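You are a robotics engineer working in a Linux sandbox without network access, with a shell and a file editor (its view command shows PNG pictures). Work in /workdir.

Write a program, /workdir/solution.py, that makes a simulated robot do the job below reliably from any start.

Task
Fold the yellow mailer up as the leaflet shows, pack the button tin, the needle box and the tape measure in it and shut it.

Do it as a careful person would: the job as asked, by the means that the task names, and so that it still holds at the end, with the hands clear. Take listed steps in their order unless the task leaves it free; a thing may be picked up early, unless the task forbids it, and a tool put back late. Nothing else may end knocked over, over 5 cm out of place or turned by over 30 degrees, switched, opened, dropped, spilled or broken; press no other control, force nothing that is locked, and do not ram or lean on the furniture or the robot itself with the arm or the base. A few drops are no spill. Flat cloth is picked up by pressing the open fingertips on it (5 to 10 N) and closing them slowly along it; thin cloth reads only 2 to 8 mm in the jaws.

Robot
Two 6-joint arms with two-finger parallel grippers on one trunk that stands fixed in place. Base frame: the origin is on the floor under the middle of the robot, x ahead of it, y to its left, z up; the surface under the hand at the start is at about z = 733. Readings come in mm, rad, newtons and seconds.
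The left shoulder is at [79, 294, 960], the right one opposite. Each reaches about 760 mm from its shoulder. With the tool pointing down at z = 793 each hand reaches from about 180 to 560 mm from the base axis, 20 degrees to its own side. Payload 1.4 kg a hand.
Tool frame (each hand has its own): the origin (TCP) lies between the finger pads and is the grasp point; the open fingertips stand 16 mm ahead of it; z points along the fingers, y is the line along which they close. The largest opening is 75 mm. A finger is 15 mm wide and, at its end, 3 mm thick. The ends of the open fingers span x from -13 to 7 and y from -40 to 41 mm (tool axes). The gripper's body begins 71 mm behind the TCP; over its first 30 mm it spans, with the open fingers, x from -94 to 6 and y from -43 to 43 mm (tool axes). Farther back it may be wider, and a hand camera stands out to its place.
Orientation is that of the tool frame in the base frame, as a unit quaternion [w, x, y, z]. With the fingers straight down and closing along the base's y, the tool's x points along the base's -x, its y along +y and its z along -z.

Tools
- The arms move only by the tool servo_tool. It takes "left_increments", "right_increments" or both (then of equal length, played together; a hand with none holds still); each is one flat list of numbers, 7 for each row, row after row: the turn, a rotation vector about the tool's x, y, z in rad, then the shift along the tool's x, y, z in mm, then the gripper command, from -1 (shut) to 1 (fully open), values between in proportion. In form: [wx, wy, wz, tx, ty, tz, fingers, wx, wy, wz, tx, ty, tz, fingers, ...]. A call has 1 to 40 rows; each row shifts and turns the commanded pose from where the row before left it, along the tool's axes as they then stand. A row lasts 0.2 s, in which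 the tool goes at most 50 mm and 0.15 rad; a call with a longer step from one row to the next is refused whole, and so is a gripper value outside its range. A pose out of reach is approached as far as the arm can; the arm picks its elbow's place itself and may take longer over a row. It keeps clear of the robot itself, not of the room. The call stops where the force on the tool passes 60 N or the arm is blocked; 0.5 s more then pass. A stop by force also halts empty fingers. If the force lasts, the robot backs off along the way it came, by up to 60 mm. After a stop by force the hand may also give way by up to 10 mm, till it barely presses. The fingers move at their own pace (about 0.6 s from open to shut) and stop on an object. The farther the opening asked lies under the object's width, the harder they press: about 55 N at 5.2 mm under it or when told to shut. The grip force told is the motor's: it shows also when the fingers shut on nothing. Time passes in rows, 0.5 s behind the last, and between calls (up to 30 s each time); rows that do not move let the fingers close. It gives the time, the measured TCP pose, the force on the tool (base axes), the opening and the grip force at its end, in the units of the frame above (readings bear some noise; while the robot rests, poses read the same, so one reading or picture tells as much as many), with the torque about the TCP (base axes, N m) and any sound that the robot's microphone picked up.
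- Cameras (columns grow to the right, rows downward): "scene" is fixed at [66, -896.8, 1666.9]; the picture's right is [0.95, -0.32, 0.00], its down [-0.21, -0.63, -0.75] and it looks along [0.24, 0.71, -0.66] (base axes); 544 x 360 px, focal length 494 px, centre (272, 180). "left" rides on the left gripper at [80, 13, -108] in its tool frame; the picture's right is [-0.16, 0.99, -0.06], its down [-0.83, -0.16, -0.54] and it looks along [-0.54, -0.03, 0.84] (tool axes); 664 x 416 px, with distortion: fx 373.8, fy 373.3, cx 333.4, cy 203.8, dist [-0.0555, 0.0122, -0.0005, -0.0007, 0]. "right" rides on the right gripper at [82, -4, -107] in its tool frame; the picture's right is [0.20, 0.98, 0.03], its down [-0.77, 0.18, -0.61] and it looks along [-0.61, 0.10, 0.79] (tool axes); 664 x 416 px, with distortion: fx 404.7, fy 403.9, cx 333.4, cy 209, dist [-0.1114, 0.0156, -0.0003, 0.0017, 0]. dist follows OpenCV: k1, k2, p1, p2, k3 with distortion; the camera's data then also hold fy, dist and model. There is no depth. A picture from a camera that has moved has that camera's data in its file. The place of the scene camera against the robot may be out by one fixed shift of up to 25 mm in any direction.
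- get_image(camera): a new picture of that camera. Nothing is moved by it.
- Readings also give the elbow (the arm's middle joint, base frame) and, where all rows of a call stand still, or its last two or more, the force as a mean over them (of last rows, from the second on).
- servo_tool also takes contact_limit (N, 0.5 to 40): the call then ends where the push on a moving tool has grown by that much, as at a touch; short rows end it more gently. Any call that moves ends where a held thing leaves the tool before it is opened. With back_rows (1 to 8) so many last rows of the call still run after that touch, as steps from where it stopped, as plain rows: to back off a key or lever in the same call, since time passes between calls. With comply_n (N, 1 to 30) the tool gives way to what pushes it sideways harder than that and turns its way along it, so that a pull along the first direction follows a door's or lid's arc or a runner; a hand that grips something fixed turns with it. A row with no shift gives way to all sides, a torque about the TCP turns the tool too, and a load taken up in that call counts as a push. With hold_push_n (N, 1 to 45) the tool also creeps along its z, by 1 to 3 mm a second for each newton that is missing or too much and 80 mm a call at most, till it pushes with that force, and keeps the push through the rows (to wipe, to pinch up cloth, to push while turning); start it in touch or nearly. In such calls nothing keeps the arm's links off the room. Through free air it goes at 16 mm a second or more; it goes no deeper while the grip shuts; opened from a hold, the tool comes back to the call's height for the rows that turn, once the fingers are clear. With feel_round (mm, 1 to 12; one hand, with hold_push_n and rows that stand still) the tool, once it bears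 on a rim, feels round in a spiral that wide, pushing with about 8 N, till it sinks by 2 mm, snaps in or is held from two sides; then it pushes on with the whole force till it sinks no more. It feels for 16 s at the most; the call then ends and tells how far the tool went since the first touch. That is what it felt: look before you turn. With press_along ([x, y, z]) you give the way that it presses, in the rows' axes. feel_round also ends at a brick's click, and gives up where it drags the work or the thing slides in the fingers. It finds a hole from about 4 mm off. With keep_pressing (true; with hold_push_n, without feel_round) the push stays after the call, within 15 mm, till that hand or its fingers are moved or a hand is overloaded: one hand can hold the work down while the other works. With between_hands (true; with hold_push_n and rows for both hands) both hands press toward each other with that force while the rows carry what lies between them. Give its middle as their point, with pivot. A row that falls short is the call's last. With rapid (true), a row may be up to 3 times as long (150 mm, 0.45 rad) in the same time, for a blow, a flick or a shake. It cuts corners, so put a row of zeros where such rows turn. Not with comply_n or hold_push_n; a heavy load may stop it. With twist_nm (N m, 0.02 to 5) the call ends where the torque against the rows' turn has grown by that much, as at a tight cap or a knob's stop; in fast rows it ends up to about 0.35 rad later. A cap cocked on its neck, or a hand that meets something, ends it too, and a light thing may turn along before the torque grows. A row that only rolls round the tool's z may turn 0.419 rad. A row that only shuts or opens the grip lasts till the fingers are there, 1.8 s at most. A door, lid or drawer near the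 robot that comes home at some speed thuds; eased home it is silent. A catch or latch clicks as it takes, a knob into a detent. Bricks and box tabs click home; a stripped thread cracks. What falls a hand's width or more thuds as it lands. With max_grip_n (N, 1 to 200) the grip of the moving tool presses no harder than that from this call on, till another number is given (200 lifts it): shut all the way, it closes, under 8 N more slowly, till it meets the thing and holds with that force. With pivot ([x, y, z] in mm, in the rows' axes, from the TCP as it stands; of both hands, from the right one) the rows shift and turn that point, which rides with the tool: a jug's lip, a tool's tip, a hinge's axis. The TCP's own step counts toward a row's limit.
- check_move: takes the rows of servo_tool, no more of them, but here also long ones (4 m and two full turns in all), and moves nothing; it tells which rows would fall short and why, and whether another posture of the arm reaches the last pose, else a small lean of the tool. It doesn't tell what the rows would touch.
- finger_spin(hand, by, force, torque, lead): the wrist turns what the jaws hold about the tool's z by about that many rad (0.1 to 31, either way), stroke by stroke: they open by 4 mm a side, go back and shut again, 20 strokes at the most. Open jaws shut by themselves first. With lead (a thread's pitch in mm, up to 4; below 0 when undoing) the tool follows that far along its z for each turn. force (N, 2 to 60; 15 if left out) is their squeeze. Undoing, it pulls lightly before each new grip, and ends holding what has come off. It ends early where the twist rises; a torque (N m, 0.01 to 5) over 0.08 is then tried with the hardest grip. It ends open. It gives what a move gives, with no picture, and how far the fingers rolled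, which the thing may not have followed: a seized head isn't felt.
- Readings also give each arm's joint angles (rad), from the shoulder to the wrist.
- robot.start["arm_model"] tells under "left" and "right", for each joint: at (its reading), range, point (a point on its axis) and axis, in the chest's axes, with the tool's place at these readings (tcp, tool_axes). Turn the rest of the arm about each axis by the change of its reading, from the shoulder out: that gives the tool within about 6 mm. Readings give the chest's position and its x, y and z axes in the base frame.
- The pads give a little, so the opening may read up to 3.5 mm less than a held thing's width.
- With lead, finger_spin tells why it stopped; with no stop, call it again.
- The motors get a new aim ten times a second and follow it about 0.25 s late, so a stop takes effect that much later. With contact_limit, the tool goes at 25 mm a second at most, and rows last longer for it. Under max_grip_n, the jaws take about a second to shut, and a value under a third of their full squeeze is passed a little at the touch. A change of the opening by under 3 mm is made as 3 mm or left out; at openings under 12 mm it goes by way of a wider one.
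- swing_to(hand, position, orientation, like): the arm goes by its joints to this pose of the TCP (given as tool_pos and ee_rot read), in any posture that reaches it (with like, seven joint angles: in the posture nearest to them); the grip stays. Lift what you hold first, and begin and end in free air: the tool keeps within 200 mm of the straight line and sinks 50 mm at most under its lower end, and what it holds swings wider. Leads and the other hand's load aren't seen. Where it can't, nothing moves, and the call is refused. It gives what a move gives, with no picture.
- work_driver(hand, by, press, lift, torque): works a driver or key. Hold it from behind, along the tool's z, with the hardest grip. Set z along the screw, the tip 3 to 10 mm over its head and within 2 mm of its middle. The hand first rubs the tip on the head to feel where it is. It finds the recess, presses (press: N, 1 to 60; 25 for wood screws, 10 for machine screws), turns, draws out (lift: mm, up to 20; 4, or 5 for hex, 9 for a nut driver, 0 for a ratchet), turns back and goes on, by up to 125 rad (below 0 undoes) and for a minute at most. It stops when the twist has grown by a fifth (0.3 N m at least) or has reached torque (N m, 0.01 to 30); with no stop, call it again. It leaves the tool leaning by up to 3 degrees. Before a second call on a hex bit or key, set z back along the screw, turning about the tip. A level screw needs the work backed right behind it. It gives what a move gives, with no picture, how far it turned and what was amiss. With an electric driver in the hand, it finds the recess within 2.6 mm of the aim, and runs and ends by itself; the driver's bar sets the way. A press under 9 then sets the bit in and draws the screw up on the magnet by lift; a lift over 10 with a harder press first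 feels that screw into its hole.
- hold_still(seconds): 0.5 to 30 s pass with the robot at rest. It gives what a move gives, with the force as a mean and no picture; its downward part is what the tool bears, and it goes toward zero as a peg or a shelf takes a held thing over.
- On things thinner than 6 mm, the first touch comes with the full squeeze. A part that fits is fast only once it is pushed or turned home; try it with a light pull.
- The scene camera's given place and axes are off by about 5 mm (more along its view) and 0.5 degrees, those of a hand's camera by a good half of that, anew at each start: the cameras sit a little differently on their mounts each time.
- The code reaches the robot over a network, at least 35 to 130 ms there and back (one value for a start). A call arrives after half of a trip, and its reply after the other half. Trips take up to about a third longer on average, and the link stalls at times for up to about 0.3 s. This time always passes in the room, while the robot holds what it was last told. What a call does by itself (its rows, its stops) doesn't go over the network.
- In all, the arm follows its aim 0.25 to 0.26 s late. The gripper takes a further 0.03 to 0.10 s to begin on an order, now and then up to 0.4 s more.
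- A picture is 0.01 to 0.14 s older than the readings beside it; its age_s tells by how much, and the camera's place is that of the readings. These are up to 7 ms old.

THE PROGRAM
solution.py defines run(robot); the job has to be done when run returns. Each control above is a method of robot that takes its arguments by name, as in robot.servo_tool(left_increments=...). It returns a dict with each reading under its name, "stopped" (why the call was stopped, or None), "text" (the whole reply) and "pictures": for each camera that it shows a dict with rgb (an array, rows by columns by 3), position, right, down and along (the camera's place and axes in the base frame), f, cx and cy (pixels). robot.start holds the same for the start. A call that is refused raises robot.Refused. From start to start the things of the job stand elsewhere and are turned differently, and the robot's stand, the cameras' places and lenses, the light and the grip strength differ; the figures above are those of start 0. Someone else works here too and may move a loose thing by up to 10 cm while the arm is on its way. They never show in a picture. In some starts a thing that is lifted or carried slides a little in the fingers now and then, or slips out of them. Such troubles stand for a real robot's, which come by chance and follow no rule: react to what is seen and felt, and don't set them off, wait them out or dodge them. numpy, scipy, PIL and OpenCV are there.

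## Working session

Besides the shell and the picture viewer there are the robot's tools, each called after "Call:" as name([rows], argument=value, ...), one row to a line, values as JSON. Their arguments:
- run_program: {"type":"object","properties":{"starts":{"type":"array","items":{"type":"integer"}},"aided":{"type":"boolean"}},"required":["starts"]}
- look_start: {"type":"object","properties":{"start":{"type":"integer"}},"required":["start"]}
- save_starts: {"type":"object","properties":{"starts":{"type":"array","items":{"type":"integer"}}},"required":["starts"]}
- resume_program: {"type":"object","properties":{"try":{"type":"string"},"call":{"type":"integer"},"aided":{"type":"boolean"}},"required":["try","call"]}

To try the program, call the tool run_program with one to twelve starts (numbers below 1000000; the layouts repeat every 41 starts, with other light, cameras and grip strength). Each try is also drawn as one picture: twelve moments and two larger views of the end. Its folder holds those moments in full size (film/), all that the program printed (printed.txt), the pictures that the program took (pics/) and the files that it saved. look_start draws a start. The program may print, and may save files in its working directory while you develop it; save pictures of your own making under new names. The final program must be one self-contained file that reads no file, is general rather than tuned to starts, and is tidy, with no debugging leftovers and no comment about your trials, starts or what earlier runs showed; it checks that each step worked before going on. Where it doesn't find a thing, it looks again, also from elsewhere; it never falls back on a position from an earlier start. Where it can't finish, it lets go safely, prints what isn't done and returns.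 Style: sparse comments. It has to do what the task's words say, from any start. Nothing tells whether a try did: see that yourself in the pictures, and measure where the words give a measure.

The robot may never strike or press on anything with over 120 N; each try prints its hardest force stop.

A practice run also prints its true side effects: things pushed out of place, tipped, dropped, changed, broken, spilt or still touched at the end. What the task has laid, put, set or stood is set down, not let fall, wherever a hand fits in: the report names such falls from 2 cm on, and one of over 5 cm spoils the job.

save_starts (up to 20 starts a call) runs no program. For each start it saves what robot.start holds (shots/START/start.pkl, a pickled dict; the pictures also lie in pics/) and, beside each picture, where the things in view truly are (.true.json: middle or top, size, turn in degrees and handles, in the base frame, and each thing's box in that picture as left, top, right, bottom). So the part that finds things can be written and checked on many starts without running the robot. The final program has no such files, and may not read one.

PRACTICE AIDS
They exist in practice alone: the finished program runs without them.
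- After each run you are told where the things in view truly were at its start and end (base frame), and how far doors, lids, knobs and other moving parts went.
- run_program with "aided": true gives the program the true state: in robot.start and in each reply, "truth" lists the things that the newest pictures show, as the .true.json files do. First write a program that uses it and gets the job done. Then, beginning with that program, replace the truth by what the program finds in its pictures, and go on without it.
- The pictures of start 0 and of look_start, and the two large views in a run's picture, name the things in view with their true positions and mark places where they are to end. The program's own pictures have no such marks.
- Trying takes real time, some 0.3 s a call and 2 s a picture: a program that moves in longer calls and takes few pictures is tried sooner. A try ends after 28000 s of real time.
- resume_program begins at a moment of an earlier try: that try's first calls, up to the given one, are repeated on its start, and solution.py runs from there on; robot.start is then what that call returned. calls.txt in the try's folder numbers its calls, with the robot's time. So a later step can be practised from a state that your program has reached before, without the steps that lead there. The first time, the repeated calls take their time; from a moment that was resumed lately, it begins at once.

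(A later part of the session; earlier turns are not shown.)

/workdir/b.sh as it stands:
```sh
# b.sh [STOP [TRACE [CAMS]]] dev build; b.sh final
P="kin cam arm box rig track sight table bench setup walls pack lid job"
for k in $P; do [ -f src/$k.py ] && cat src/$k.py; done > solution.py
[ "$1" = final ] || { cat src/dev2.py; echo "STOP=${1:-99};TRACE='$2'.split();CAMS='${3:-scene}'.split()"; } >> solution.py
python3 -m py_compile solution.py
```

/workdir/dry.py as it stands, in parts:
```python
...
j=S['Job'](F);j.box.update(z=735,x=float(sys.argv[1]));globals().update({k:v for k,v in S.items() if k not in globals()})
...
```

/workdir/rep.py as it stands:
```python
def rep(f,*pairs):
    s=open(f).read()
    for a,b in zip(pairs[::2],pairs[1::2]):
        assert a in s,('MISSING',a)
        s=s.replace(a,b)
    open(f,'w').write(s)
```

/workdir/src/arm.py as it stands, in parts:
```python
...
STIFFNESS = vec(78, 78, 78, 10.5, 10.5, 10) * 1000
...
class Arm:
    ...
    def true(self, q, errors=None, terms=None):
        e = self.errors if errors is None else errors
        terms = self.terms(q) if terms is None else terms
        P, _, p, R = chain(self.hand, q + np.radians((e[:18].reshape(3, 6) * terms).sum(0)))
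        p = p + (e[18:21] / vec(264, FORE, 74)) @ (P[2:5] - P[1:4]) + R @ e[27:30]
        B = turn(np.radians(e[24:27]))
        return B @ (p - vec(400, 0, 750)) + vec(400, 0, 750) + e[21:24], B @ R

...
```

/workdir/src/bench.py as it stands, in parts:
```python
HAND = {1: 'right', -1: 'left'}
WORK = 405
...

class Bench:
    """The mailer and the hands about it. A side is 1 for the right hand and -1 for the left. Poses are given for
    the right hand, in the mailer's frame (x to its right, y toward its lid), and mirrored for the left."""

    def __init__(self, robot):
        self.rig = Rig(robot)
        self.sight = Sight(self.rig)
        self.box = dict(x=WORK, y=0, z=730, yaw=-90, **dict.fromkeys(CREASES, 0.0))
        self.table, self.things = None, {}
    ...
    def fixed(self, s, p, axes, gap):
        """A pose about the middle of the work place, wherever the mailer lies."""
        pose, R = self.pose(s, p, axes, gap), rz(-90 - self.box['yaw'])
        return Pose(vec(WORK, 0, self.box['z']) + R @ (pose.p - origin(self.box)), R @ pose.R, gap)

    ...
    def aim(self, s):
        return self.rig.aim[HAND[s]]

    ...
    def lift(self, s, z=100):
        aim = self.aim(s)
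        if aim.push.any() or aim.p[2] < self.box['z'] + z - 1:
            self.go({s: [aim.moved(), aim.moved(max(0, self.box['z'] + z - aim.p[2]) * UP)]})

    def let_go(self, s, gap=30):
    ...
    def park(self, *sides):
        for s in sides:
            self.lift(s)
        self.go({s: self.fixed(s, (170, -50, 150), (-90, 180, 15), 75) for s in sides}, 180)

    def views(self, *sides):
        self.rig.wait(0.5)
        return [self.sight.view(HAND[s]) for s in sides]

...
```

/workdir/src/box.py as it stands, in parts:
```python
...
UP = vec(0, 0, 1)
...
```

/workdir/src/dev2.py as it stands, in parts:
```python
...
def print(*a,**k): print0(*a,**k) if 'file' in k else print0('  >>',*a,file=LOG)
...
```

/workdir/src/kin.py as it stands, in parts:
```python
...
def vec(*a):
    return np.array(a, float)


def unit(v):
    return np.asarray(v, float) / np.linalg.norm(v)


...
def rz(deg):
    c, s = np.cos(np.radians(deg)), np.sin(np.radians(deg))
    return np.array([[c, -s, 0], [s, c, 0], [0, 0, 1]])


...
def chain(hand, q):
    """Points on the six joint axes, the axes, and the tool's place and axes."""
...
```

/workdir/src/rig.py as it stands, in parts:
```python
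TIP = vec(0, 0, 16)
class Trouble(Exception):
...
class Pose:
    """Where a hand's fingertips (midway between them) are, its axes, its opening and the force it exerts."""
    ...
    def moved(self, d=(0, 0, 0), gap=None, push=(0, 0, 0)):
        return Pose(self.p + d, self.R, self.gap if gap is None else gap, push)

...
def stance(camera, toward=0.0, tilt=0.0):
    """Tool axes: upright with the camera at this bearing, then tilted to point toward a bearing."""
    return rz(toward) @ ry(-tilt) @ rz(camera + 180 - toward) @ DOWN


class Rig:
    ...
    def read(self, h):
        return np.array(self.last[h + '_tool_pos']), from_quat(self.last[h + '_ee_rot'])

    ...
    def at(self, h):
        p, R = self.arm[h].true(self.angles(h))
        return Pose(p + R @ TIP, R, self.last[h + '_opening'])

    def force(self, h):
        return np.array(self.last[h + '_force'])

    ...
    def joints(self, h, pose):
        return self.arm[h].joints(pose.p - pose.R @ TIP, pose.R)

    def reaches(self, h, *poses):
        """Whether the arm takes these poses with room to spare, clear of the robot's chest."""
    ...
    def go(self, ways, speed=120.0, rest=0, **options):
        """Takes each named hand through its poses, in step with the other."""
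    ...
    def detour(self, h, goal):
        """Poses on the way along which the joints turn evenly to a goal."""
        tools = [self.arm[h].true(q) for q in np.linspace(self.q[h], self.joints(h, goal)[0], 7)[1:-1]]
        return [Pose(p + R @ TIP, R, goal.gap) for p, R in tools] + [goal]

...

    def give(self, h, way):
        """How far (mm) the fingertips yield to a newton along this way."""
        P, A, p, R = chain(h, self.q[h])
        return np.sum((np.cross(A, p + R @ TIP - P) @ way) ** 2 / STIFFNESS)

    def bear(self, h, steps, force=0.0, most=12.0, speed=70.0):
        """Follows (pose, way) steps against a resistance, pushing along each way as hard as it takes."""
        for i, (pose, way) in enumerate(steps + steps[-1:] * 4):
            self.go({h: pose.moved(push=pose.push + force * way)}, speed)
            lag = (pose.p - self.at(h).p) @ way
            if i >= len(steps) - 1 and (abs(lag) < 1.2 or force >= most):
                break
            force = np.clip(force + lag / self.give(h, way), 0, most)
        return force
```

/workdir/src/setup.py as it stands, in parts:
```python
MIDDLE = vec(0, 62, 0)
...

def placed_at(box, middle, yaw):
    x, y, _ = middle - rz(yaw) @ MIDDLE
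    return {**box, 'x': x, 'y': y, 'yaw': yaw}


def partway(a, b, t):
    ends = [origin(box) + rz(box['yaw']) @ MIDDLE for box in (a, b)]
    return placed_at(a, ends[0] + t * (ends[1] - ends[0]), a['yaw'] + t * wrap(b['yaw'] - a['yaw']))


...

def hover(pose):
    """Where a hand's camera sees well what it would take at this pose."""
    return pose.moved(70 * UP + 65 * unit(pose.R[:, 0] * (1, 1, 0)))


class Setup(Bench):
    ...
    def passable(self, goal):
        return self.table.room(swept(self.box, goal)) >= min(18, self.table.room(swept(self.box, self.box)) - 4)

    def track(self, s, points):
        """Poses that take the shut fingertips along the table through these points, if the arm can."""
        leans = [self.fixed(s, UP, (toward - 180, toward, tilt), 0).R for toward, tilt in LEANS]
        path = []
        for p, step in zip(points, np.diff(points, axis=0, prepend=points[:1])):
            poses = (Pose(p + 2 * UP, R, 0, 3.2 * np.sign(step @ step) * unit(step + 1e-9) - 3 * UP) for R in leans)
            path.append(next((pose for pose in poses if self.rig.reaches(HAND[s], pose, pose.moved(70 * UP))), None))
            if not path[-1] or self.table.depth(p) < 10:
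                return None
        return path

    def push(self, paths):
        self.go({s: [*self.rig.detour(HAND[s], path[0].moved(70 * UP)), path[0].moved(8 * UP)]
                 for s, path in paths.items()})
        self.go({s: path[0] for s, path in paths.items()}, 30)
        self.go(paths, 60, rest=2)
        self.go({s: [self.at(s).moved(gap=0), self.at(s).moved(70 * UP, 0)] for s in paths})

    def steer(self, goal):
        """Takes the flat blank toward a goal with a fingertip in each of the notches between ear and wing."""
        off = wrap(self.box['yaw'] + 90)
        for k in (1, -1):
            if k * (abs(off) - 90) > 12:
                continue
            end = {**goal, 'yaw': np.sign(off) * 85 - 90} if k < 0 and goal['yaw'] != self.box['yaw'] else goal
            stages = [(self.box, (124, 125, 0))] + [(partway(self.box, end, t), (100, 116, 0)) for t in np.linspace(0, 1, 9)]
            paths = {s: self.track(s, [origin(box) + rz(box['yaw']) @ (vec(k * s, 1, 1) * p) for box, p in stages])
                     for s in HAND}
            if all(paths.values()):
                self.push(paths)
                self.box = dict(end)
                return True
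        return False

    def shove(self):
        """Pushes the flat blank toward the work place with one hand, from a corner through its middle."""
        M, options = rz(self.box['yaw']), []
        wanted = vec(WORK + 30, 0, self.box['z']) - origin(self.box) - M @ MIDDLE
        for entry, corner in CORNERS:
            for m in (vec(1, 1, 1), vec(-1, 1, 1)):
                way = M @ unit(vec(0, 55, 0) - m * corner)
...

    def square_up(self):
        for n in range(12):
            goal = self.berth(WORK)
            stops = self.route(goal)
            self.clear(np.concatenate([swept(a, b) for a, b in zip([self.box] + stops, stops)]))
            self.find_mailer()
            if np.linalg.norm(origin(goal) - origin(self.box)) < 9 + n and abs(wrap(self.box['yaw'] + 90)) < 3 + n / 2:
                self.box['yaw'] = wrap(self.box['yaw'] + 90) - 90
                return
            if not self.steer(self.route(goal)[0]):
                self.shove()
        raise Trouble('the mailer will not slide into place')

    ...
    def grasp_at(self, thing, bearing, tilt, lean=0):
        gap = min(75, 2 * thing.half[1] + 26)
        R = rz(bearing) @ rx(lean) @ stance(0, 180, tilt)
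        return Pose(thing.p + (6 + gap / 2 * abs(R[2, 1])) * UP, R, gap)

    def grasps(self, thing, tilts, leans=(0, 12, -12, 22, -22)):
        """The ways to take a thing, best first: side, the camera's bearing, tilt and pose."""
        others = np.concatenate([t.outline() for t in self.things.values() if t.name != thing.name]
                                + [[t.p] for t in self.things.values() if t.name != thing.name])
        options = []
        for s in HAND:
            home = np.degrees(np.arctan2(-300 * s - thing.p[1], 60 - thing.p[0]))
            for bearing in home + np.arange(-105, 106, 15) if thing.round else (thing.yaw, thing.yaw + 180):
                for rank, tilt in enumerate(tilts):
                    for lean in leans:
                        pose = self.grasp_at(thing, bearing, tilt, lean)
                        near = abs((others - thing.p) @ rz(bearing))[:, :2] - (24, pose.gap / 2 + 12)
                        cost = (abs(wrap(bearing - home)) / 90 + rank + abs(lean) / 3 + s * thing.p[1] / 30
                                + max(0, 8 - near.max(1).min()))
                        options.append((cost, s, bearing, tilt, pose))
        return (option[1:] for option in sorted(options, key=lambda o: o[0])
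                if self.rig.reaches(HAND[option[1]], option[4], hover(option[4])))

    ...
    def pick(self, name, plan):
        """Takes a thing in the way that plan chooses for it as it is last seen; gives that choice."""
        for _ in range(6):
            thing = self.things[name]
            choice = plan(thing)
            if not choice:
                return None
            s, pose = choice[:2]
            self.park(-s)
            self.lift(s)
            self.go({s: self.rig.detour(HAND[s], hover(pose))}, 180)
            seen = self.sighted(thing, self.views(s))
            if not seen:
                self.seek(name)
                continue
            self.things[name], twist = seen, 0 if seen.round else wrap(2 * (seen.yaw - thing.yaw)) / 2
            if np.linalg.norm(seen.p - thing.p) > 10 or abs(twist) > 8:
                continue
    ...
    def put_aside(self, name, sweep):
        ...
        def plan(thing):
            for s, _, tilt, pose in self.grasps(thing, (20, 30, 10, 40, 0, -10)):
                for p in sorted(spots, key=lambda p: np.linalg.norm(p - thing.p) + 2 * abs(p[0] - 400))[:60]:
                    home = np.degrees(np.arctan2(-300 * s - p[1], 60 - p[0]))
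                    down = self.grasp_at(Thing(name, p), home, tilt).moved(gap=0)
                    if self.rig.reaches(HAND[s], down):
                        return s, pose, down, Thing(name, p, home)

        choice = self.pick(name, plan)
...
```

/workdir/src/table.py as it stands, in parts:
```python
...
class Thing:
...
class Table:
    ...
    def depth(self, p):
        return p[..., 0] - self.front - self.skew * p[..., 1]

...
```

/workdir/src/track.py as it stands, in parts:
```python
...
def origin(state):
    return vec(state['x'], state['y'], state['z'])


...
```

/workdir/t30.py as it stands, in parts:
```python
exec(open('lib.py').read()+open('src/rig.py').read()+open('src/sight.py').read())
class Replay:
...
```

```bash
cd /workdir && cat src/kin.py src/table.py dry.py drysteps.py d1.py d2.py; ls runs | tail -8
```

```text
import copy
from collections import namedtuple

import cv2
import numpy as np
from scipy.optimize import least_squares
from scipy.spatial.transform import Rotation as Rot

HANDS = ('left', 'right')
SIDE = {'left': 1.0, 'right': -1.0}
DOWN = np.diag([-1.0, 1.0, -1.0])
LOW = np.array([-2.583, -1.536, 0.035, -1.536, 0.035, -2.059])
HIGH = np.array([3.019, 2.059, 3.054, 1.536, 3.107, 2.059])
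FLANGE = np.array([[0.0, 0, 1], [0, 1, 0], [-1, 0, 0]])
FORE, FORE_LEAN = np.hypot(245, 60), np.arctan2(60, 245)


def vec(*a):
    return np.array(a, float)


def unit(v):
    return np.asarray(v, float) / np.linalg.norm(v)


def rx(deg):
    c, s = np.cos(np.radians(deg)), np.sin(np.radians(deg))
    return np.array([[1, 0, 0], [0, c, -s], [0, s, c]])


def ry(deg):
    c, s = np.cos(np.radians(deg)), np.sin(np.radians(deg))
    return np.array([[c, 0, s], [0, 1, 0], [-s, 0, c]])


def rz(deg):
    c, s = np.cos(np.radians(deg)), np.sin(np.radians(deg))
    return np.array([[c, -s, 0], [s, c, 0], [0, 0, 1]])


def turn(w):
    return cv2.Rodrigues(np.asarray(w, float))[0]


def turn_of(R):
    return Rot.from_matrix(R).as_rotvec()


def from_quat(q):
    return Rot.from_quat([q[1], q[2], q[3], q[0]]).as_matrix()


def chain(hand, q):
    """Points on the six joint axes, the axes, and the tool's place and axes."""
    s, d = SIDE[hand], np.degrees(q)
    R0 = rz(-s * d[0])
    p0 = vec(60, 300 * s, 960)
    p1 = p0 + 20 * R0[:, 0]
    R1 = R0 @ ry(d[1])
    p2 = p1 + 264 * R1[:, 2]
    R2 = R1 @ ry(d[2] - 90)
    p3 = p2 + R2 @ vec(245, 0, 60)
    R3 = R2 @ ry(d[3])
    p4 = p3 + 74 * R3[:, 0]
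    R4 = R3 @ rz(s * (d[4] - 90))
    R = R4 @ rx(-s * d[5]) @ FLANGE
    axes = [vec(0, 0, -s), R0[:, 1], R0[:, 1], R0[:, 1], s * R3[:, 2], -s * R4[:, 0]]
    return np.array([p0, p1, p2, p3, p4, p4]), np.array(axes), p4 + R @ vec(44, 0, 166.3), R


def solve_arm(hand, p, R):
    """Joint angles for a tool pose, and the room (rad) left to the nearest limit."""
    s = SIDE[hand]
    w = p - R @ vec(44, 0, 166.3) - vec(60, 300 * s, 960)
    yaw = np.arctan2(w[1], w[0])
    L = rz(-np.degrees(yaw)) @ R
    side, pitch = np.arcsin(np.clip(L[1, 2], -1, 1)), np.arctan2(-L[2, 2], L[0, 2])
    X = (ry(np.degrees(pitch)) @ rz(np.degrees(side))).T @ L @ FLANGE.T
    r, z = np.hypot(w[0], w[1]) - 20 - 74 * np.cos(pitch), w[2] + 74 * np.sin(pitch)
    span = np.hypot(r, z)
    bend = np.arccos(np.clip((span ** 2 - 264 ** 2 - FORE ** 2) / (2 * 264 * FORE), -1, 1))
    q1 = np.arctan2(r, z) - np.arctan2(FORE * np.sin(bend), 264 + FORE * np.cos(bend))
    q2 = bend + FORE_LEAN
    q = vec(-s * yaw, q1, q2, pitch - q1 - q2 + np.pi / 2, np.pi / 2 + s * side,
            -s * np.arctan2(X[2, 1], X[1, 1]))
    return q, min((q - LOW).min(), (HIGH - q).min(), (264 + FORE - span) / 100)


THINGS = {'needle box': (40, 17, 20), 'button tin': (26, 26, 23.5), 'tape measure': (25, 25, 19.5)}
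Tones = namedtuple('Tones', 'bare red white green')


class Thing:
    def __init__(self, name, p, yaw=0.0):
        self.name, self.p, self.yaw, self.scale = name, p, yaw, 1.0
        self.half, self.height = vec(*THINGS[name][:2], 0), THINGS[name][2]
        self.round = self.half[0] == self.half[1]

    def outline(self, margin=0.0):
        corners = [rz(a)[0] for a in range(0, 360, 20)] if self.round else [(1, 1, 0), (-1, 1, 0), (-1, -1, 0), (1, -1, 0)]
        return (np.array(corners) * (self.scale * self.half + margin)) @ rz(self.yaw).T + self.p


def tones(view, z):
    """Sorts the pixels by how their colour differs from the table's."""
    uv, seen = view.project(GRID[80:155:2, ::2] + z * UP)
    col, row = uv[seen].astype(int).T
    level = np.log(cv2.GaussianBlur(view.smooth, (0, 0), 1) + 12)
    table = level[row, col][(view.free[row, col] > 0) & (view.card[row, col] == 0)]
    r, g, b = cv2.split(level - np.median(table if len(table) > 30 else level[view.votes.repeat(2, 0).repeat(2, 1) < 0], 0))
    warm, light = r - g, (r + g + b) / 3
    white = (light > 0.3) & (g - b < 0.42) & (warm < 0.5) & (r - b > 0.15)
    return Tones((r - b < 0.17) & (abs(g - b) < 0.17) & (abs(light + 0.15) < 0.65), warm > 0.5 + 0.4 * np.maximum(g - b, 0),
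                 white, (g - b > 0.22) & (warm < 0.08))


def blur(layer, kernel):
    return cv2.filter2D(layer, -1, (kernel / kernel.sum()).astype('f4'), borderType=cv2.BORDER_CONSTANT)


def stamp(thing, margin):
    corners = np.round(((thing.outline(margin) - thing.p)[:, 1::-1] / 4 + 16) * 16).astype('i4')
    return cv2.fillPoly(np.zeros((33, 33)), [corners], 1, shift=4)


def plan_view(views, layers, z):
    """Lays layers of several pictures out on the grid; near pictures count most."""
    weights = [from_above(v, v.free, z) * (300 / np.linalg.norm(GRID + z * UP - v.p, axis=2)) ** 6 for v in views]
    return [sum(from_above(v, layer, z) * w for v, layer, w in zip(views, same, weights)) / (sum(weights) + 1e-4)
            for same in zip(*layers)]


def find_things(views, z, where=True):
    """For each thing, how well the likeliest of the given cells fits it, and the thing there."""
    _, red, white, green = plan_view(views, [tones(v, z) for v in views], z + 20)
    near = where & (np.hypot(GRID[..., 0] - 60, abs(GRID[..., 1]) - 300) < 740)
    found = {}
    for name in THINGS:
        for yaw in range(0, 180, 12 if name == 'needle box' else 180):
            thing = Thing(name, np.zeros(3), yaw)
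            body, ring = stamp(thing, -3), stamp(thing, 16) - stamp(thing, 7)
            if name == 'button tin':
                score = np.minimum(blur(red + white, body), 2 * blur(red, body)) - 1.5 * blur(red, ring)
            elif name == 'tape measure':
                score = (np.minimum(blur(red + white - 2 * green, body), 1.4 * blur(white, body)) - 1.5 * blur(white, ring)
                         + np.minimum(blur(red, stamp(thing, -15)) - 0.25, 0))
            else:
                score = (1.2 * blur(white + green - 2 * red, body) - blur(white + green / 2, ring)
                         + 5 * (np.minimum(blur(green, stamp(thing, 3)), 0.08) + np.minimum(blur(white, body), 0.1) - 0.18))
            cell = np.unravel_index(np.where(near, score, -9).argmax(), score.shape)
            if name not in found or score[cell] > found[name][0]:
                found[name] = score[cell], Thing(name, GRID[cell] + z * UP, yaw)
    return found


def fit_thing(views, masks, thing):
    """Lays the thing's outline on what the masks mark; gives it, and the share of it that is marked."""
    def shaped(d):
        other = copy.copy(thing)
        other.p, other.yaw = thing.p + (*d[:2], 0), thing.yaw + 2 * d[2]
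        other.scale = np.clip(1 + d[3] / 60, 0.88, 1.12)
        return other

    def marks(d):
        foot, out = shaped(d).outline(), []
        for view, mask in zip(views, masks):
            uv, seen = view.project(np.r_[foot, foot + thing.height * UP])
            if seen.any():
                hull = cv2.convexHull(np.round(uv * 16).astype('i4'))
                inside = cv2.fillPoly(np.zeros(mask.shape, 'u1'), [hull], 1, shift=4) > 0
                out.append(mask[inside & (view.free > 0)])
        return np.concatenate(out + [[0]])

    best = climb(lambda d: (marks(d) - 0.6).sum(), np.zeros(4), (5, 2, 0.7))
    return shaped(best), marks(best).mean()


class Table:
    """The front edge of the table, and how far each place lies from what stands on it besides the job's things."""

    def __init__(self, views, blank, things):
        layers = [(tones(v, blank['z']).bare, v.card, v.free) for v in views]
        bare, card, seen = plan_view(views, layers, blank['z'])
        own = cv2.dilate(footprint(blank), np.ones((7, 7)))
        for thing in things:
            own |= np.linalg.norm((GRID - thing.p)[..., :2], axis=2) < thing.half[0] + 25
        votes = np.where(own, 0.02, 2 * bare - seen - 0.05)[:110, 75:275]
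        x, y = GRID[:110, 75:275, 0], GRID[:110, 75:275, 1]
        self.front, self.skew = max(((a, b) for a in range(120, 400, 4) for b in np.arange(-0.3, 0.3, 0.015)),
                                    key=lambda line: votes[x > line[0] + line[1] * y].sum())
        taken = (bare < 0.4 * seen) & (own == 0) & (self.depth(GRID) > 60)
        taken = cv2.morphologyEx(taken.astype('u1'), cv2.MORPH_OPEN, np.ones((5, 5)))
        self.distance = 4 * cv2.distanceTransform(1 - taken, cv2.DIST_L2, 5)

    def depth(self, p):
        return p[..., 0] - self.front - self.skew * p[..., 1]

    def room(self, points):
        cells = np.clip(np.round((points - GRID[0, 0])[..., :2] / 4).astype(int), 0, np.array(GRID.shape[:2]) - 1)
        return self.distance[cells[..., 0], cells[..., 1]].min()
# dry.py [start]: runs solution.py on an ideal robot, reports reach and clearances
import sys,pickle,numpy as np,runpy
from scipy.spatial import cKDTree
from scipy.spatial.transform import Rotation as Rot
S={};exec(open('solution.py').read().split('import pickle')[0],S);chain,solve=S['chain'],S['solve_arm']
def cloud(h,p,R,gap):
    L=[]
    for z in np.arange(16,-60,-5.):
        t=np.interp(-z,[-16,5,50],[2.5,7,25]);xb=np.interp(-z,[-16,32,48],[-6,-50,-92])
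        for x in np.linspace(xb,6,6):
            for s in(1,-1): L+=[(x,s*gap/2,z),(x,s*(gap/2+t),z)]
    L+=[(x,y,z) for x in np.linspace(-94,6,8) for y in np.linspace(-43,43,7) for z in(-71,-86)]
    L+=[(-44+32*np.cos(a),32*np.sin(a),z) for a in np.arange(0,6.28,.4) for z in range(-100,-200,-12)]
    L+=[(88+x,y,-120+z) for x in(-13,13) for y in(-13,13) for z in(-13,13)]+[(x,0,-130) for x in range(0,80,10)]
    P=chain(h,solve(h,p,R)[0])[0];u=np.random.RandomState(0).randn(60,3);u*=38/np.linalg.norm(u,axis=1)[:,None]
    return np.r_[np.array(L)@R.T+p,P[3]+u,(P[3]+P[4])/2+u]
class Fake:
    class Refused(Exception): pass
    def __init__(s,n):
        s.start=pickle.load(open(f'shots/{n}/start.pkl','rb'));s.r=dict(s.start,text='t:',stopped=None);s.w={};s.C={};s.todo={'left':[],'right':[]}
        for h in s.todo: s.C[h]=[cloud(h,np.array(s.r[h+'_tool_pos']),S['from_quat'](s.r[h+'_ee_rot']),75)]*2
    def servo_tool(s,**k):
        def low(n,v,lim):
            if v<lim: s.w[n]=round(float(min(v,s.w.get(n,1e9))),2 if lim<1 else None)
        rows={h:np.reshape(k[h+'_increments'],(-1,7)) for h in('left','right') if h+'_increments' in k}
        for i in range(len(next(iter(rows.values())))):
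            for h in rows:
                r=rows[h][i];low('step',50-np.linalg.norm(r[3:6]),0);low('turn',.15-np.linalg.norm(r[:3]),0);gap=(r[6]+1)*37.5
                (p,R),qa=s.todo[h].pop(0);a,A=chain(h,qa)[2:]
                b,B=chain(h,qa+(solve(h,p,R)[0]-qa)*S['FLEX']/(1+S['FLEX']))[2:];q=Rot.from_matrix(B).as_quat()
                s.r.update({h+'_tool_pos':list(b),h+'_ee_rot':[q[3],*q[:3]],h+'_opening':gap})
                low(h[0]+'room',solve(h,p,R)[1],.08);s.C[h]=c,_=cloud(h,p,R,gap),cloud(h,a,A,gap)
                low(h[0]+'body',np.hypot(np.maximum(c[:,0]-135,0),np.maximum(abs(c[:,2]-835)-50,0)).min(),18)
            D=lambda a,b:cKDTree(a).query(b)[0].min()
            low('cc',D(s.C['left'][0],s.C['right'][0]),35)
            for h in rows: low('ca',D(s.C[h][0],s.C['left' if h=='right' else 'right'][1]),15)
        return dict(s.r)
    def tell(s,tag):
        print(tag,s.w or '',end='; ');s.w={}
    def hold_still(s,**k): return dict(s.r)
    def get_image(s,camera): return dict(s.r,truth=[])
F=Fake(37);Rig=S['Rig'];orders=Rig.orders;cmd=Rig.command;row=Rig.row;QS={'left':[],'right':[]}
def command(g,h,pose):
    o=cmd(g,h,pose);QS[h].append((o.p,o.R,g.q[h]));return o
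def row2(g,h,pose):
    r=row(g,h,pose);F.todo[h].append((g.sent[h],min(QS[h][-200:],key=lambda k:np.linalg.norm(k[0]-pose.p)+100*np.linalg.norm(k[1]-pose.R))[2]));return r
Rig.row,Rig.command=row2,command
j=S['Job'](F);j.box.update(z=735,x=float(sys.argv[1]));globals().update({k:v for k,v in S.items() if k not in globals()})
j.views=lambda *s:(F.w and F.tell(sys._getframe(1).f_code.co_name)) or []
exec(sys.argv[2] if len(sys.argv)>2 else open('drysteps.py').read());F.tell('end');print()
exec(open('d1.py').read());j.table.front=float(sys.argv[1])-110
RES={'crease_back_ear':lambda h:{h+' back ear':86},'raise_back':lambda h:{'back':j.box['back']+17},'start_front':lambda h:{'front':20},'raise_front':lambda h:{'front':j.box['front']+50 if j.box['front']<50 else 82},'sweep_front_ear':lambda h:{h+' front ear':min(85,j.box[h+' front ear']+70)}}
w0=j.rig.wait;j.rig.wait=lambda t:j.box.update(RES.get(step.__name__,lambda h:{})(HAND[args[0]]))
j.look=lambda *a,**k:F.w and F.tell(sys._getframe(1).f_code.co_name);g0=j.grip;j.grip=lambda *a,**k:g0(*a,**k)+3
for step,*args in j.steps()[3:]:
    print('<%s>'%step.__name__,end=' ');step(*args);F.w and F.tell('')
exec(open('t26.py').read().split('if __name')[0].replace('exec(open(\'lib.py\').read());','import glob;'))
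class T:
    def depth(s,p): return p[...,0]-150
    def room(s,p): return 300
j.table=T();j.park(1,-1);F.w={}
exec(open('d1.py').read())
for n in range(41):
    m=truth(n).get('yellow mailer')
    j.box.update(x=m['centre'][0],y=m['centre'][1],yaw=m['yaw']);print(n,end=':')
    for k in range(5):
        g=j.berth(405)
        if j.box==g: break
        try:
            if j.steer(j.route(g)[0]): print('S',end='')
            else: j.shove();print('p',end='')
        except Trouble as e: print(e)
        F.w and F.tell('');j.park(1,-1);F.w and F.tell('park')
    print(end=' ')
067_start7
068_start34
068_start39
068_start7
069_start34
070_start34
071_start34
072_start7
```

View /workdir/start0/pics/000_scene.png

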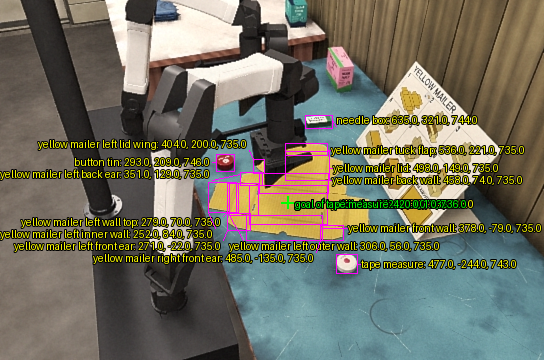

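```bash
cd /workdir && cat runs/072_start7/log.txt | cut -c1-150; for r in 069 070 071; do echo == $r; cat runs/${r}_start34/log.txt | cut -c1-170 | head -24; done
```

```text
resumed /workdir/ck2/7_346.6_109.2_866.4_344.8_-109.3_865.9_64.0.pkl [ 346.6  109.1  866.3  344.8 -109.3  866.    64. ]
(-30, 0, 0) 0
  53   71s x: box(544,-63,76) err(0,-5,0) r e(-8,1,1) P(2,0,-5) g0
(-30, 0, 0) 50
  58   77s x: box(544,-63,76) err(0,-4,0) r e(11,-1,1) P(-2,0,-5) g50
(-30, 150, 3) 0
  63   83s x: box(544,-63,76) err(-1,-7,0) r e(-15,0,0) P(2,0,-5) g0
(-30, 150, 15) 0
  68   89s x: box(544,-63,76) err(-1,-4,0) r e(11,3,1) P(-2,0,-5) g0
(-30, 150, 33) 0
  73   96s x: box(544,-63,76) err(-1,-5,0) r e(-10,3,0) P(2,0,-5) g0
,(0,0,-5))},30)
    ~~~~~~~^^^^^^^^^^^^^^^^^^^^^^^^^^
  File "solution.py", line 1432, in go
    f=sys._getframe(1);go0(j,*a,**k)
                       ~~~^^^^^^^^^^
  File "solution.py", line 877, in go
    self.rig.go({HAND[s]: way for s, way in ways.items()}, speed, rest, **options)
    ~~~~~~~~~~~^^^^^^^^^^^^^^^^^^^^^^^^^^^^^^^^^^^^^^^^^^^^^^^^^^^^^^^^^^^^^^^^^^^
  File "solution.py", line 387, in go
    self.play({h: p[1:] + p[-1:] * rest for h, p in paths.items()}, **options)
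    ~~~~~~~~~^^^^^^^^^^^^^^^^^^^^^^^^^^^^^^^^^^^^^^^^^^^^^^^^^^^^^^^^^^^^^^^^^
  File "solution.py", line 367, in play
    raise Trouble(str(why))
<run_path>.Trouble: the right hand cannot reach [470. -65. 781.]

  77   98s end: box(544,-63,76) err(-1,-5,0)
real 39s
== 069
resumed /workdir/ck2/34_347.4_109.9_866.6_346.1_-109.5_866.1_63.6.pkl [ 347.3  109.8  866.7  346.3 -109.6  866.3   63.6]
  53   66s find_mailer 764 1.00: box(374,2,-96) err(0,0,0)
  56   70s   push+1: box(374,2,-96) err(0,0,0)
  59   72s   push+3: box(374,2,-96) err(0,0,0) r e(2,-3,2) P(0,0,-5) g0 l e(-1,-4,2) P(0,0,-5) g0
  62   75s   push+4: box(374,2,-96) err(0,0,0) r e(48,-33,1) P(0,1,-4) g0 l e(-17,-9,2) P(-1,1,-4) g0
  65   77s   push+5: box(374,2,-96) err(0,0,0)
  71   83s find_mailer 758 0.99: box(374,2,-96) err(0,0,0)
  72   85s test: box(374,2,-96) err(0,0,0)
CK 1 test call 72
real 19s
== 070
resumed /workdir/ck2/34_347.4_109.9_866.6_346.1_-109.5_866.1_63.6.pkl [ 347.3  109.8  866.7  346.3 -109.6  866.3   63.6]
  51   68s   test+3: box(374,2,-96) err(0,0,0)
  53   69s   test+3: box(374,2,-96) err(0,0,0) l e(2,-5,0) P(0,0,-4) g0
[ 0.4 -2.2 -1. ]
  55   71s   test+5: box(374,2,-96) err(0,0,0) l e(-13,-4,0) P(1,0,-4) g0
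  57   72s   test+6: box(374,2,-96) err(0,0,0) l e(-31,-2,0) P(1,0,-4) g0
  59   74s   test+7: box(374,2,-96) err(0,0,0) l e(9,-3,0) P(-1,0,-4) g0
  62   77s   test+3: box(374,2,-96) err(0,0,0)
  64   78s   test+3: box(374,2,-96) err(0,0,0) l e(0,-4,0) P(0,0,-4) g0
[ 0.4 -2.2 -1. ]
  66   80s   test+5: box(374,2,-96) err(0,0,0) l e(12,-7,1) P(4,0,-4) g0
  68   81s   test+6: box(374,2,-96) err(0,0,0) l e(-3,-6,1) P(4,0,-4) g0
  70   83s   test+7: box(374,2,-96) err(0,0,0) l e(4,-5,0) P(-4,0,-4) g0
  73   87s   test+3: box(374,2,-96) err(0,0,0)
  75   88s   test+3: box(374,2,-96) err(0,0,0) l e(0,-6,0) P(0,0,-4) g0
[-0.4 -2.   0.6]
  77   89s   test+5: box(374,2,-96) err(0,0,0) l e(-9,-5,0) P(1,0,-4) g0
  79   91s   test+6: box(374,2,-96) err(0,0,0) l e(-20,-4,-1) P(1,0,-4) g0
  81   93s   test+7: box(374,2,-96) err(0,0,0) l e(14,-4,0) P(-1,0,-4) g0
  83   96s test: box(374,2,-96) err(0,0,0) l e(2,3,1) P(0,0,0) g0
CK 1 test call 83
real 30s
== 071
resumed /workdir/ck2/34_347.4_109.9_866.6_346.1_-109.5_866.1_63.6.pkl [ 347.3  109.8  866.7  346.3 -109.6  866.3   63.6]
  53   66s find_mailer 764 1.00: box(374,2,-96) err(0,0,0)
  56   70s   push+1: box(374,2,-96) err(0,0,0)
  59   72s   push+3: box(374,2,-96) err(0,0,0) r e(1,-4,1) P(0,0,-3) g0 l e(-1,-4,3) P(0,0,-3) g0
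  62   75s   push+4: box(374,2,-96) err(0,0,0) r e(33,-39,1) P(-1,3,-3) g0 l e(-8,-16,2) P(-2,3,-3) g0
  65   77s   push+5: box(374,2,-96) err(0,0,0)
  71   84s find_mailer 759 0.99: box(374,2,-96) err(0,0,0)
  74   88s   push+1: box(374,2,-96) err(0,0,0)
  77   89s   push+3: box(374,2,-96) err(0,0,0) r e(1,-4,2) P(0,0,-3) g0 l e(-1,-3,2) P(0,0,-3) g0
  80   93s   push+4: box(374,2,-96) err(1,0,1) r e(2,4,2) P(3,-1,-3) g0 l e(-30,-25,3) P(2,2,-3) g0
  83   95s   push+5: box(374,2,-96) err(0,0,1)
  89  101s find_mailer 763 0.99: box(375,1,-98) err(1,-1,-1)
  92  105s   push+1: box(375,1,-98) err(1,-1,-1)
  95  107s   push+3: box(375,1,-98) err(1,-1,-1) r e(0,-5,2) P(0,0,-3) g0 l e(1,-4,2) P(0,0,-3) g0
  98  110s   push+4: box(375,1,-98) err(1,-1,-1) r e(41,-26,4) P(-2,3,-3) g0 l e(3,4,3) P(-3,0,-3) g0
 101  112s   push+5: box(375,1,-98) err(1,-1,-1)
 107  119s find_mailer 763 0.99: box(375,1,-98) err(1,0,-1)
 108  121s test: box(375,1,-98) err(1,0,-1)
CK 1 test call 108
real 60s
```

```bash
cd /workdir && cat > d3.py <<'E'
def C(s,pose):
    h=HAND[s];q,room=j.rig.joints(h,pose);P,A,p,R=chain(h,q);J=np.cross(A,p+R@TIP-P);return J.T@(J/STIFFNESS[:,None]),room
for r in(300,380,450,500,550,600,650):
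    print('r',r)
    for cam in(180,270):
        o=[]
        for tilt in(-20,-10,0,10,20,33,45,60):
            pose=Pose(vec(60+r,-300,737),stance(cam+180,0,tilt) if 0 else stance(cam,0,tilt))
            c,room=C(1,pose)
            if room>.1: o.append('%d: zz%.1f zx%.1f zy%.1f xx%.1f'%(tilt,c[2,2],c[2,0],c[2,1],c[0,0]))
        print('  cam',cam,' | '.join(o))
E
sh b.sh; python3 dry.py 405 "$(cat d3.py)"
```

```text
r 300
  cam 180 -20: zz2.7 zx-1.6 zy0.0 xx7.4 | -10: zz1.9 zx-0.7 zy0.0 xx8.5 | 0: zz1.4 zx0.5 zy0.0 xx9.4 | 10: zz1.3 zx1.8 zy0.0 xx9.8 | 20: zz1.6 zx3.0 zy0.0 xx9.7 | 33: zz2.5 zx4.3 zy0.0 xx8.9 | 45: zz3.5 zx4.9 zy0.0 xx7.7
  cam 270 -20: zz2.0 zx-0.8 zy-0.7 xx8.5 | -10: zz1.6 zx0.4 zy-0.6 xx9.3 | 0: zz1.5 zx1.6 zy-0.5 xx9.6 | 10: zz1.7 zx2.8 zy-0.4 xx9.5 | 20: zz2.3 zx3.8 zy-0.2 xx8.9 | 33: zz3.2 zx4.4 zy0.0 xx7.6 | 45: zz4.0 zx4.1 zy0.1 xx5.8
r 380
  cam 180 -20: zz3.4 zx-1.3 zy0.0 xx6.7 | -10: zz2.6 zx-0.4 zy0.0 xx8.0 | 0: zz2.2 zx0.8 zy0.0 xx8.9 | 10: zz2.1 zx2.1 zy0.0 xx9.4 | 20: zz2.5 zx3.4 zy0.0 xx9.4 | 33: zz3.4 zx4.7 zy0.0 xx8.7 | 45: zz4.5 zx5.4 zy0.0 xx7.6 | 60: zz5.9 zx5.2 zy0.0 xx5.5
  cam 270 -20: zz2.8 zx-0.4 zy-0.7 xx8.0 | -10: zz2.3 zx0.7 zy-0.6 xx8.9 | 0: zz2.3 zx2.0 zy-0.5 xx9.3 | 10: zz2.5 zx3.2 zy-0.4 xx9.3 | 20: zz3.1 zx4.2 zy-0.3 xx8.8 | 33: zz4.2 zx5.0 zy-0.1 xx7.6 | 45: zz5.2 zx5.0 zy0.1 xx6.1
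r 450
  cam 180 0: zz3.0 zx1.0 zy0.0 xx8.4 | 10: zz3.0 zx2.3 zy0.0 xx9.0 | 20: zz3.3 zx3.6 zy0.0 xx9.0 | 33: zz4.3 zx5.0 zy0.0 xx8.4 | 45: zz5.5 zx5.8 zy0.0 xx7.3 | 60: zz7.0 zx5.7 zy0.0 xx5.5
  cam 270 -10: zz3.2 zx0.9 zy-0.6 xx8.3 | 0: zz3.1 zx2.2 zy-0.5 xx8.9 | 10: zz3.4 zx3.5 zy-0.4 xx8.9 | 20: zz4.1 zx4.5 zy-0.3 xx8.5 | 33: zz5.2 zx5.4 zy-0.1 xx7.5 | 45: zz6.3 zx5.5 zy0.0 xx6.1 | 60: zz7.5 zx4.8 zy0.1 xx4.1
r 500
  cam 180 10: zz3.7 zx2.4 zy0.0 xx8.5 | 20: zz4.1 zx3.8 zy0.0 xx8.7 | 33: zz5.0 zx5.2 zy0.0 xx8.2 | 45: zz6.2 zx6.0 zy0.0 xx7.1 | 60: zz7.8 zx6.0 zy0.0 xx5.4
  cam 270 0: zz3.8 zx2.3 zy-0.6 xx8.5 | 10: zz4.2 zx3.6 zy-0.5 xx8.6 | 20: zz4.8 zx4.7 zy-0.3 xx8.3 | 33: zz6.0 zx5.7 zy-0.2 xx7.3 | 45: zz7.1 zx5.9 zy-0.0 xx6.0 | 60: zz8.4 zx5.2 zy0.1 xx4.1
r 550
  cam 180 20: zz4.9 zx3.9 zy0.0 xx8.3 | 33: zz5.9 zx5.4 zy0.0 xx7.9 | 45: zz7.1 zx6.2 zy0.0 xx6.9 | 60: zz8.7 zx6.3 zy0.0 xx5.2
  cam 270 10: zz5.0 zx3.7 zy-0.5 xx8.2 | 20: zz5.6 zx4.9 zy-0.4 xx8.0 | 33: zz6.9 zx5.9 zy-0.2 xx7.0 | 45: zz8.1 zx6.1 zy-0.1 xx5.8 | 60: zz9.4 zx5.5 zy0.1 xx4.0
r 600
  cam 180 33: zz6.8 zx5.4 zy0.0 xx7.5 | 45: zz8.1 zx6.3 zy0.0 xx6.6 | 60: zz9.8 zx6.5 zy0.0 xx5.0
  cam 270 20: zz6.6 zx4.9 zy-0.4 xx7.5 | 33: zz7.8 zx6.0 zy-0.2 xx6.7 | 45: zz9.1 zx6.3 zy-0.1 xx5.5 | 60: zz10.5 zx5.8 zy0.1 xx3.9
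r 650
  cam 180 45: zz9.1 zx6.4 zy0.0 xx6.2 | 60: zz10.8 zx6.6 zy0.0 xx4.7
  cam 270 33: zz8.8 zx6.0 zy-0.3 xx6.3 | 45: zz10.2 zx6.4 zy-0.1 xx5.2 | 60: zz11.6 zx6.0 zy0.0 xx3.6
end ; 
```

```bash
cd /workdir && cat > /tmp/e.py <<'E'
from rep import rep
import re
rep('src/rig.py','''    def give(self, h, way):
        """How far (mm) the fingertips yield to a newton along this way."""
        P, A, p, R = chain(h, self.q[h])
        return np.sum((np.cross(A, p + R @ TIP - P) @ way) ** 2 / STIFFNESS)
''','''    def give(self, h, pose):
        """The matrix that tells how far (mm) the fingertips yield to a force."""
        P, A, p, R = chain(h, self.joints(h, pose)[0])
        levers = np.cross(A, p + R @ TIP - P)
        return levers.T / STIFFNESS @ levers
''','lag / self.give(h, way)','lag / (way @ self.give(h, pose) @ way)')
s=open('src/setup.py').read()
a=s.index('LEANS =');b=s.index('\n\ndef placed_at')
s=s[:a]+'''# Inside corners of the blank's outline: where a fingertip is set down, and where it is then aimed.
NOTCHES = {'front': ((170, -76, 0), (149, -60, 0)), 'back': ((170, 76, 0), (149, 60, 0)),
           'wing': ((132, 127, 0), (99, 116, 0)), 'tuck': ((104, 240, 0), (84, 222, 0))}
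PAIRS = [('back', 'front'), ('front', 'back'), ('tuck', 'front'), ('front', 'tuck'), ('wing', 'front'), ('front', 'wing'),
         ('wing', 'wing')]
'''+s[b:]
a=s.index('    def track(');b=s.index('    def square_up')
s=s[:a]+'''    def track(self, s, points):
        """Poses that slide the shut fingertips along the table through these points, as far as the arm can."""
        path = []
        for p, step in zip(points, np.diff(points, axis=0, prepend=points[:1])):
            way, home = step / max(np.linalg.norm(step), 1e-3), homeward(s, p)
            poses = (Pose(p + tilt / 10 * UP, stance(home + s * swing, home + 180, tilt), 0, 2.2 * (way - UP))
                     for tilt in range(0, 57, 7) for swing in (0, 50))
            pose = next((pose for pose in poses if self.rig.reaches(HAND[s], pose, pose.moved(40 * UP))), None)
            # Friction wedges a fingertip against the table where it is pushed ahead of its arm.
            if not pose or self.table.depth(p) < 8 or UP @ self.rig.give(HAND[s], pose) @ (UP - 1.45 * way) < 0:
                break
            path.append(pose)
        return path

    def push(self, paths):
        self.go({s: [*self.rig.detour(HAND[s], path[0].moved(40 * UP)), path[0].moved(9 * UP)]
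                 for s, path in paths.items()})
        self.go({s: path[0].moved(push=-3 * UP) for s, path in paths.items()}, 30, rest=1)
        paths = {s: [pose.moved((self.at(s).p - path[0].p) * UP, push=pose.push) for pose in path]
                 for s, path in paths.items()}
        self.go(paths, 60, rest=1)
        self.go({s: path[-1].moved(push=0.3 * path[-1].push) for s, path in paths.items()}, rest=1)
        self.go({s: [self.at(s).moved(gap=0), self.at(s).moved(40 * UP, 0)] for s in paths})

    def steer(self, goal):
        """Takes the flat blank toward a goal between two fingertips in opposite notches, as far as they can."""
        stages, best = [self.box] + [partway(self.box, goal, t) for t in np.linspace(0, 1, 13)], [(), ()]
        for pair in PAIRS:
            for k in (1, -1):
                points = {s: np.array([origin(box) + rz(box['yaw']) @ (vec(k * s, 1, 1) * NOTCHES[notch][i > 0])
                                       for i, box in enumerate(stages)]) for s, notch in zip(HAND, pair)}
                apart = np.cumprod((points[-1] - points[1])[:, 1] > 185).sum()
                if apart > len(best):
                    best = max(best, list(zip(*(self.track(s, points[s][:apart]) for s in HAND))), key=len)
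        if len(best) > 3:
            self.push(dict(zip(HAND, zip(*best))))
            self.box = stages[len(best) - 1]
        return len(best) > 3

    def shove(self):
        """Pushes the flat blank toward the work place with one hand, from a notch through its middle."""
        M, options = rz(self.box['yaw']), []
        wanted = vec(WORK + 30, 0, self.box['z']) - origin(self.box) - M @ MIDDLE
        for entry, notch in [*NOTCHES.values(), ((0, -130, 0), (0, -108, 0))]:
            for m in (vec(1, 1, 1), vec(-1, 1, 1)):
                way = M @ unit(vec(0, 55, 0) - m * notch)
                shift, points = way * min(80, way @ wanted), [origin(self.box) + M @ (m * p) for p in (entry, notch)]
                for s in HAND if way @ unit(wanted) > 0.3 else ():
                    path = self.track(s, points + [points[1] + shift])
                    goal = {**self.box, 'x': self.box['x'] + shift[0], 'y': self.box['y'] + shift[1]}
                    if len(path) == 3 and self.passable(goal):
                        options.append((shift @ wanted - s * points[0][1], {s: path}, goal))
        if not options:
            raise Trouble('the mailer is out of reach')
        _, paths, goal = max(options, key=lambda option: option[0])
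        self.push(paths)
        self.box = goal

'''+s[b:]
open('src/setup.py','w').write(s)
rep('src/setup.py','''def hover(pose):''','''def homeward(s, p):
    """The bearing from a place to this side's shoulder."""
    return np.degrees(np.arctan2(-300 * s - p[1], 60 - p[0]))


def hover(pose):''',"home = np.degrees(np.arctan2(-300 * s - thing.p[1], 60 - thing.p[0]))","home = homeward(s, thing.p)",
"""                    home = np.degrees(np.arctan2(-300 * s - p[1], 60 - p[0]))
                    down = self.grasp_at(Thing(name, p), home, tilt).moved(gap=0)""","""                    down = self.grasp_at(Thing(name, p), homeward(s, p), tilt).moved(gap=0)""","Thing(name, p, home)\n","Thing(name, p, homeward(s, p))\n")
E
python3 /tmp/e.py 2>&1 || PYTHONPATH=. python3 /tmp/e.py
cat > src/job.py <<'E'


class Job(Walls):
    def steps(self):
        return [(self.survey,), (self.square_up,), (self.study,), (self.crease_back_ear, 1), (self.crease_back_ear, -1),
                (self.raise_back, -1), (self.start_front, -1), (self.raise_front, 1), (self.sweep_front_ear, 1),
                (self.sweep_front_ear, -1)]
E
sh b.sh 2; sed -i "s/print('S',end='')/print('S%d'%abs(wrap(j.box['yaw']+90)),end='')/; s/if j.box==g: break/if np.allclose([j.box[k]-g[k] for k in 'xy']+[wrap(j.box['yaw']+90)],0): break/" d2.py; time python3 dry.py 405 "$(cat d2.py)"
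```

```text
0:S0 1:S0 2:S79park {'rroom': 0.03}; S0 3:S0 4:S0 5:p {'cc': 1, 'ca': 1}; park {'cc': 1, 'ca': 1}; S83S0park {'lroom': 0.03};  6:S0 7:S96park {'lroom': 0.08}; S40park {'lroom': 0.03}; S0 8:S0 9:S0 10:S0 11:S0 12:S95park {'rroom': 0.02}; S31Traceback (most recent call last):
  File "<string>", line 353, in play
  File "<string>", line 343, in orders
  File "/workdir/dry.py", line 44, in command
    o=cmd(g,h,pose);QS[h].append((o.p,o.R,g.q[h]));return o
  File "<string>", line 325, in command
Trouble: the right hand cannot reach [ 560. -148.  835.]

During handling of the above exception, another exception occurred:

Traceback (most recent call last):
  File "/workdir/dry.py", line 50, in <module>
    exec(sys.argv[2] if len(sys.argv)>2 else open('drysteps.py').read());F.tell('end');print()
    ~~~~^^^^^^^^^^^^^^^^^^^^^^^^^^^^^^^^^^^^^^^^^^^^^^^^^^^^^^^^^^^^^^^^
  File "<string>", line 12, in <module>
  File "<string>", line 896, in park
  File "<string>", line 887, in lift
  File "<string>", line 878, in go
  File "<string>", line 387, in go
  File "<string>", line 367, in play
Trouble: the right hand cannot reach [ 560. -148.  835.]

real	0m16.291s
user	0m16.353s
sys	0m0.084s
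```

```bash
cd /workdir && cat > /tmp/e.py <<'E'
from rep import rep
rep('src/setup.py','''def homeward(s, p):
    """The bearing from a place to this side's shoulder."""
    return np.degrees(np.arctan2(-300 * s - p[1], 60 - p[0]))


''','','''        _, paths, goal = max(options, key=lambda option: option[0])
        self.push(paths)''','''        _, s, path, goal = max(options, key=lambda option: option[0])
        self.withdraw(-s)
        self.push({s: path})''',"{s: path}, goal))","s, path, goal))","            self.park(-s)\n            self.lift(s)","            self.withdraw(-s)\n            self.lift(s)")
rep('src/bench.py','''class Bench:''','''def homeward(s, p):
    """The bearing from a place to this side's shoulder."""
    return np.degrees(np.arctan2(-300 * s - p[1], 60 - p[0]))


class Bench:''','''            self.go({s: [aim.moved(), aim.moved(max(0, self.box['z'] + z - aim.p[2]) * UP)]})
''','''            tops = [aim.moved(rz(homeward(s, aim.p)) @ vec(back, 0, max(0, self.box['z'] + z - aim.p[2])))
                    for back in range(0, 70, 10)]
            self.go({s: [aim.moved(), next((top for top in tops if self.rig.reaches(HAND[s], top)), tops[0])]})
''','''    def views(self''','''    def withdraw(self, s):
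        self.lift(s)
        self.go({s: self.rig.detour(HAND[s], self.fixed(s, (370, -90, 150), (-90, 0, 0), 75))}, 180)

    def views(self''','''self.go({s: self.fixed(s, (170, -50, 150), (-90, 180, 15), 75) for s in sides}, 180)''','''self.go({s: self.rig.detour(HAND[s], self.fixed(s, (170, -50, 150), (-90, 180, 15), 75)) for s in sides}, 180)''')
rep('src/rig.py','''        tools = [self.arm[h].true(q) for q in np.linspace(self.q[h], self.joints(h, goal)[0], 7)[1:-1]]
''','''        end = self.joints(h, goal)[0]
        tools = map(self.arm[h].true, np.linspace(self.q[h], end, 2 + int(5 * abs(end - self.q[h]).max()))[1:-1])
''')
E
export PYTHONPATH=/workdir; python3 /tmp/e.py; sh b.sh 2 push; time python3 dry.py 405 "$(cat d2.py)"; python3 dry.py 405
```

```text
Traceback (most recent call last):
  File "/workdir/dry.py", line 5, in <module>
    S={};exec(open('solution.py').read().split('import pickle')[0],S);chain,solve=S['chain'],S['solve_arm']
         ~~~~^^^^^^^^^^^^^^^^^^^^^^^^^^^^^^^^^^^^^^^^^^^^^^^^^^^^^^^^
  File "<string>", line 4, in <module>
ModuleNotFoundError: No module named 'cv2'

real	0m0.587s
user	0m0.629s
sys	0m0.067s
Traceback (most recent call last):
  File "/workdir/dry.py", line 5, in <module>
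    S={};exec(open('solution.py').read().split('import pickle')[0],S);chain,solve=S['chain'],S['solve_arm']
         ~~~~^^^^^^^^^^^^^^^^^^^^^^^^^^^^^^^^^^^^^^^^^^^^^^^^^^^^^^^^
  File "<string>", line 4, in <module>
ModuleNotFoundError: No module named 'cv2'
```

```bash
cd /workdir; time python3 dry.py 405 "$(cat d2.py)"; python3 dry.py 405
```

```text
0:S0 1:S0 2:S79S0 3:S0 4:S0 5:p {'cc': 2, 'ca': 2}; park {'cc': 1, 'ca': 1}; S83S0 6:S0 7:S96S40S0 8:S0 9:S0 10:S0 11:S0 12:S95S31S0 13:S0 14:S0 15:S0 16:S0 17:S0 18:S0 19:S0 20:S0 21:S0 22:S100S0 23:S0 24:S0 25:S84S0 26:S0 27:S0 28:S0 29:S0 30:S0 31:S0 32:S0 33:S79S0 34:S0 35:S104S0 36:S89S29S0 37:S0 38:S0 39:S14S0 40:S70S0 end ; 
<crease_back_ear> <crease_back_ear> <raise_back> <start_front> <raise_front> find_mailer {'cc': 16}; find_mailer {'cc': 16}; <sweep_front_ear> <sweep_front_ear> end ; 
real	0m55.177s
user	0m55.003s
sys	0m0.072s
```

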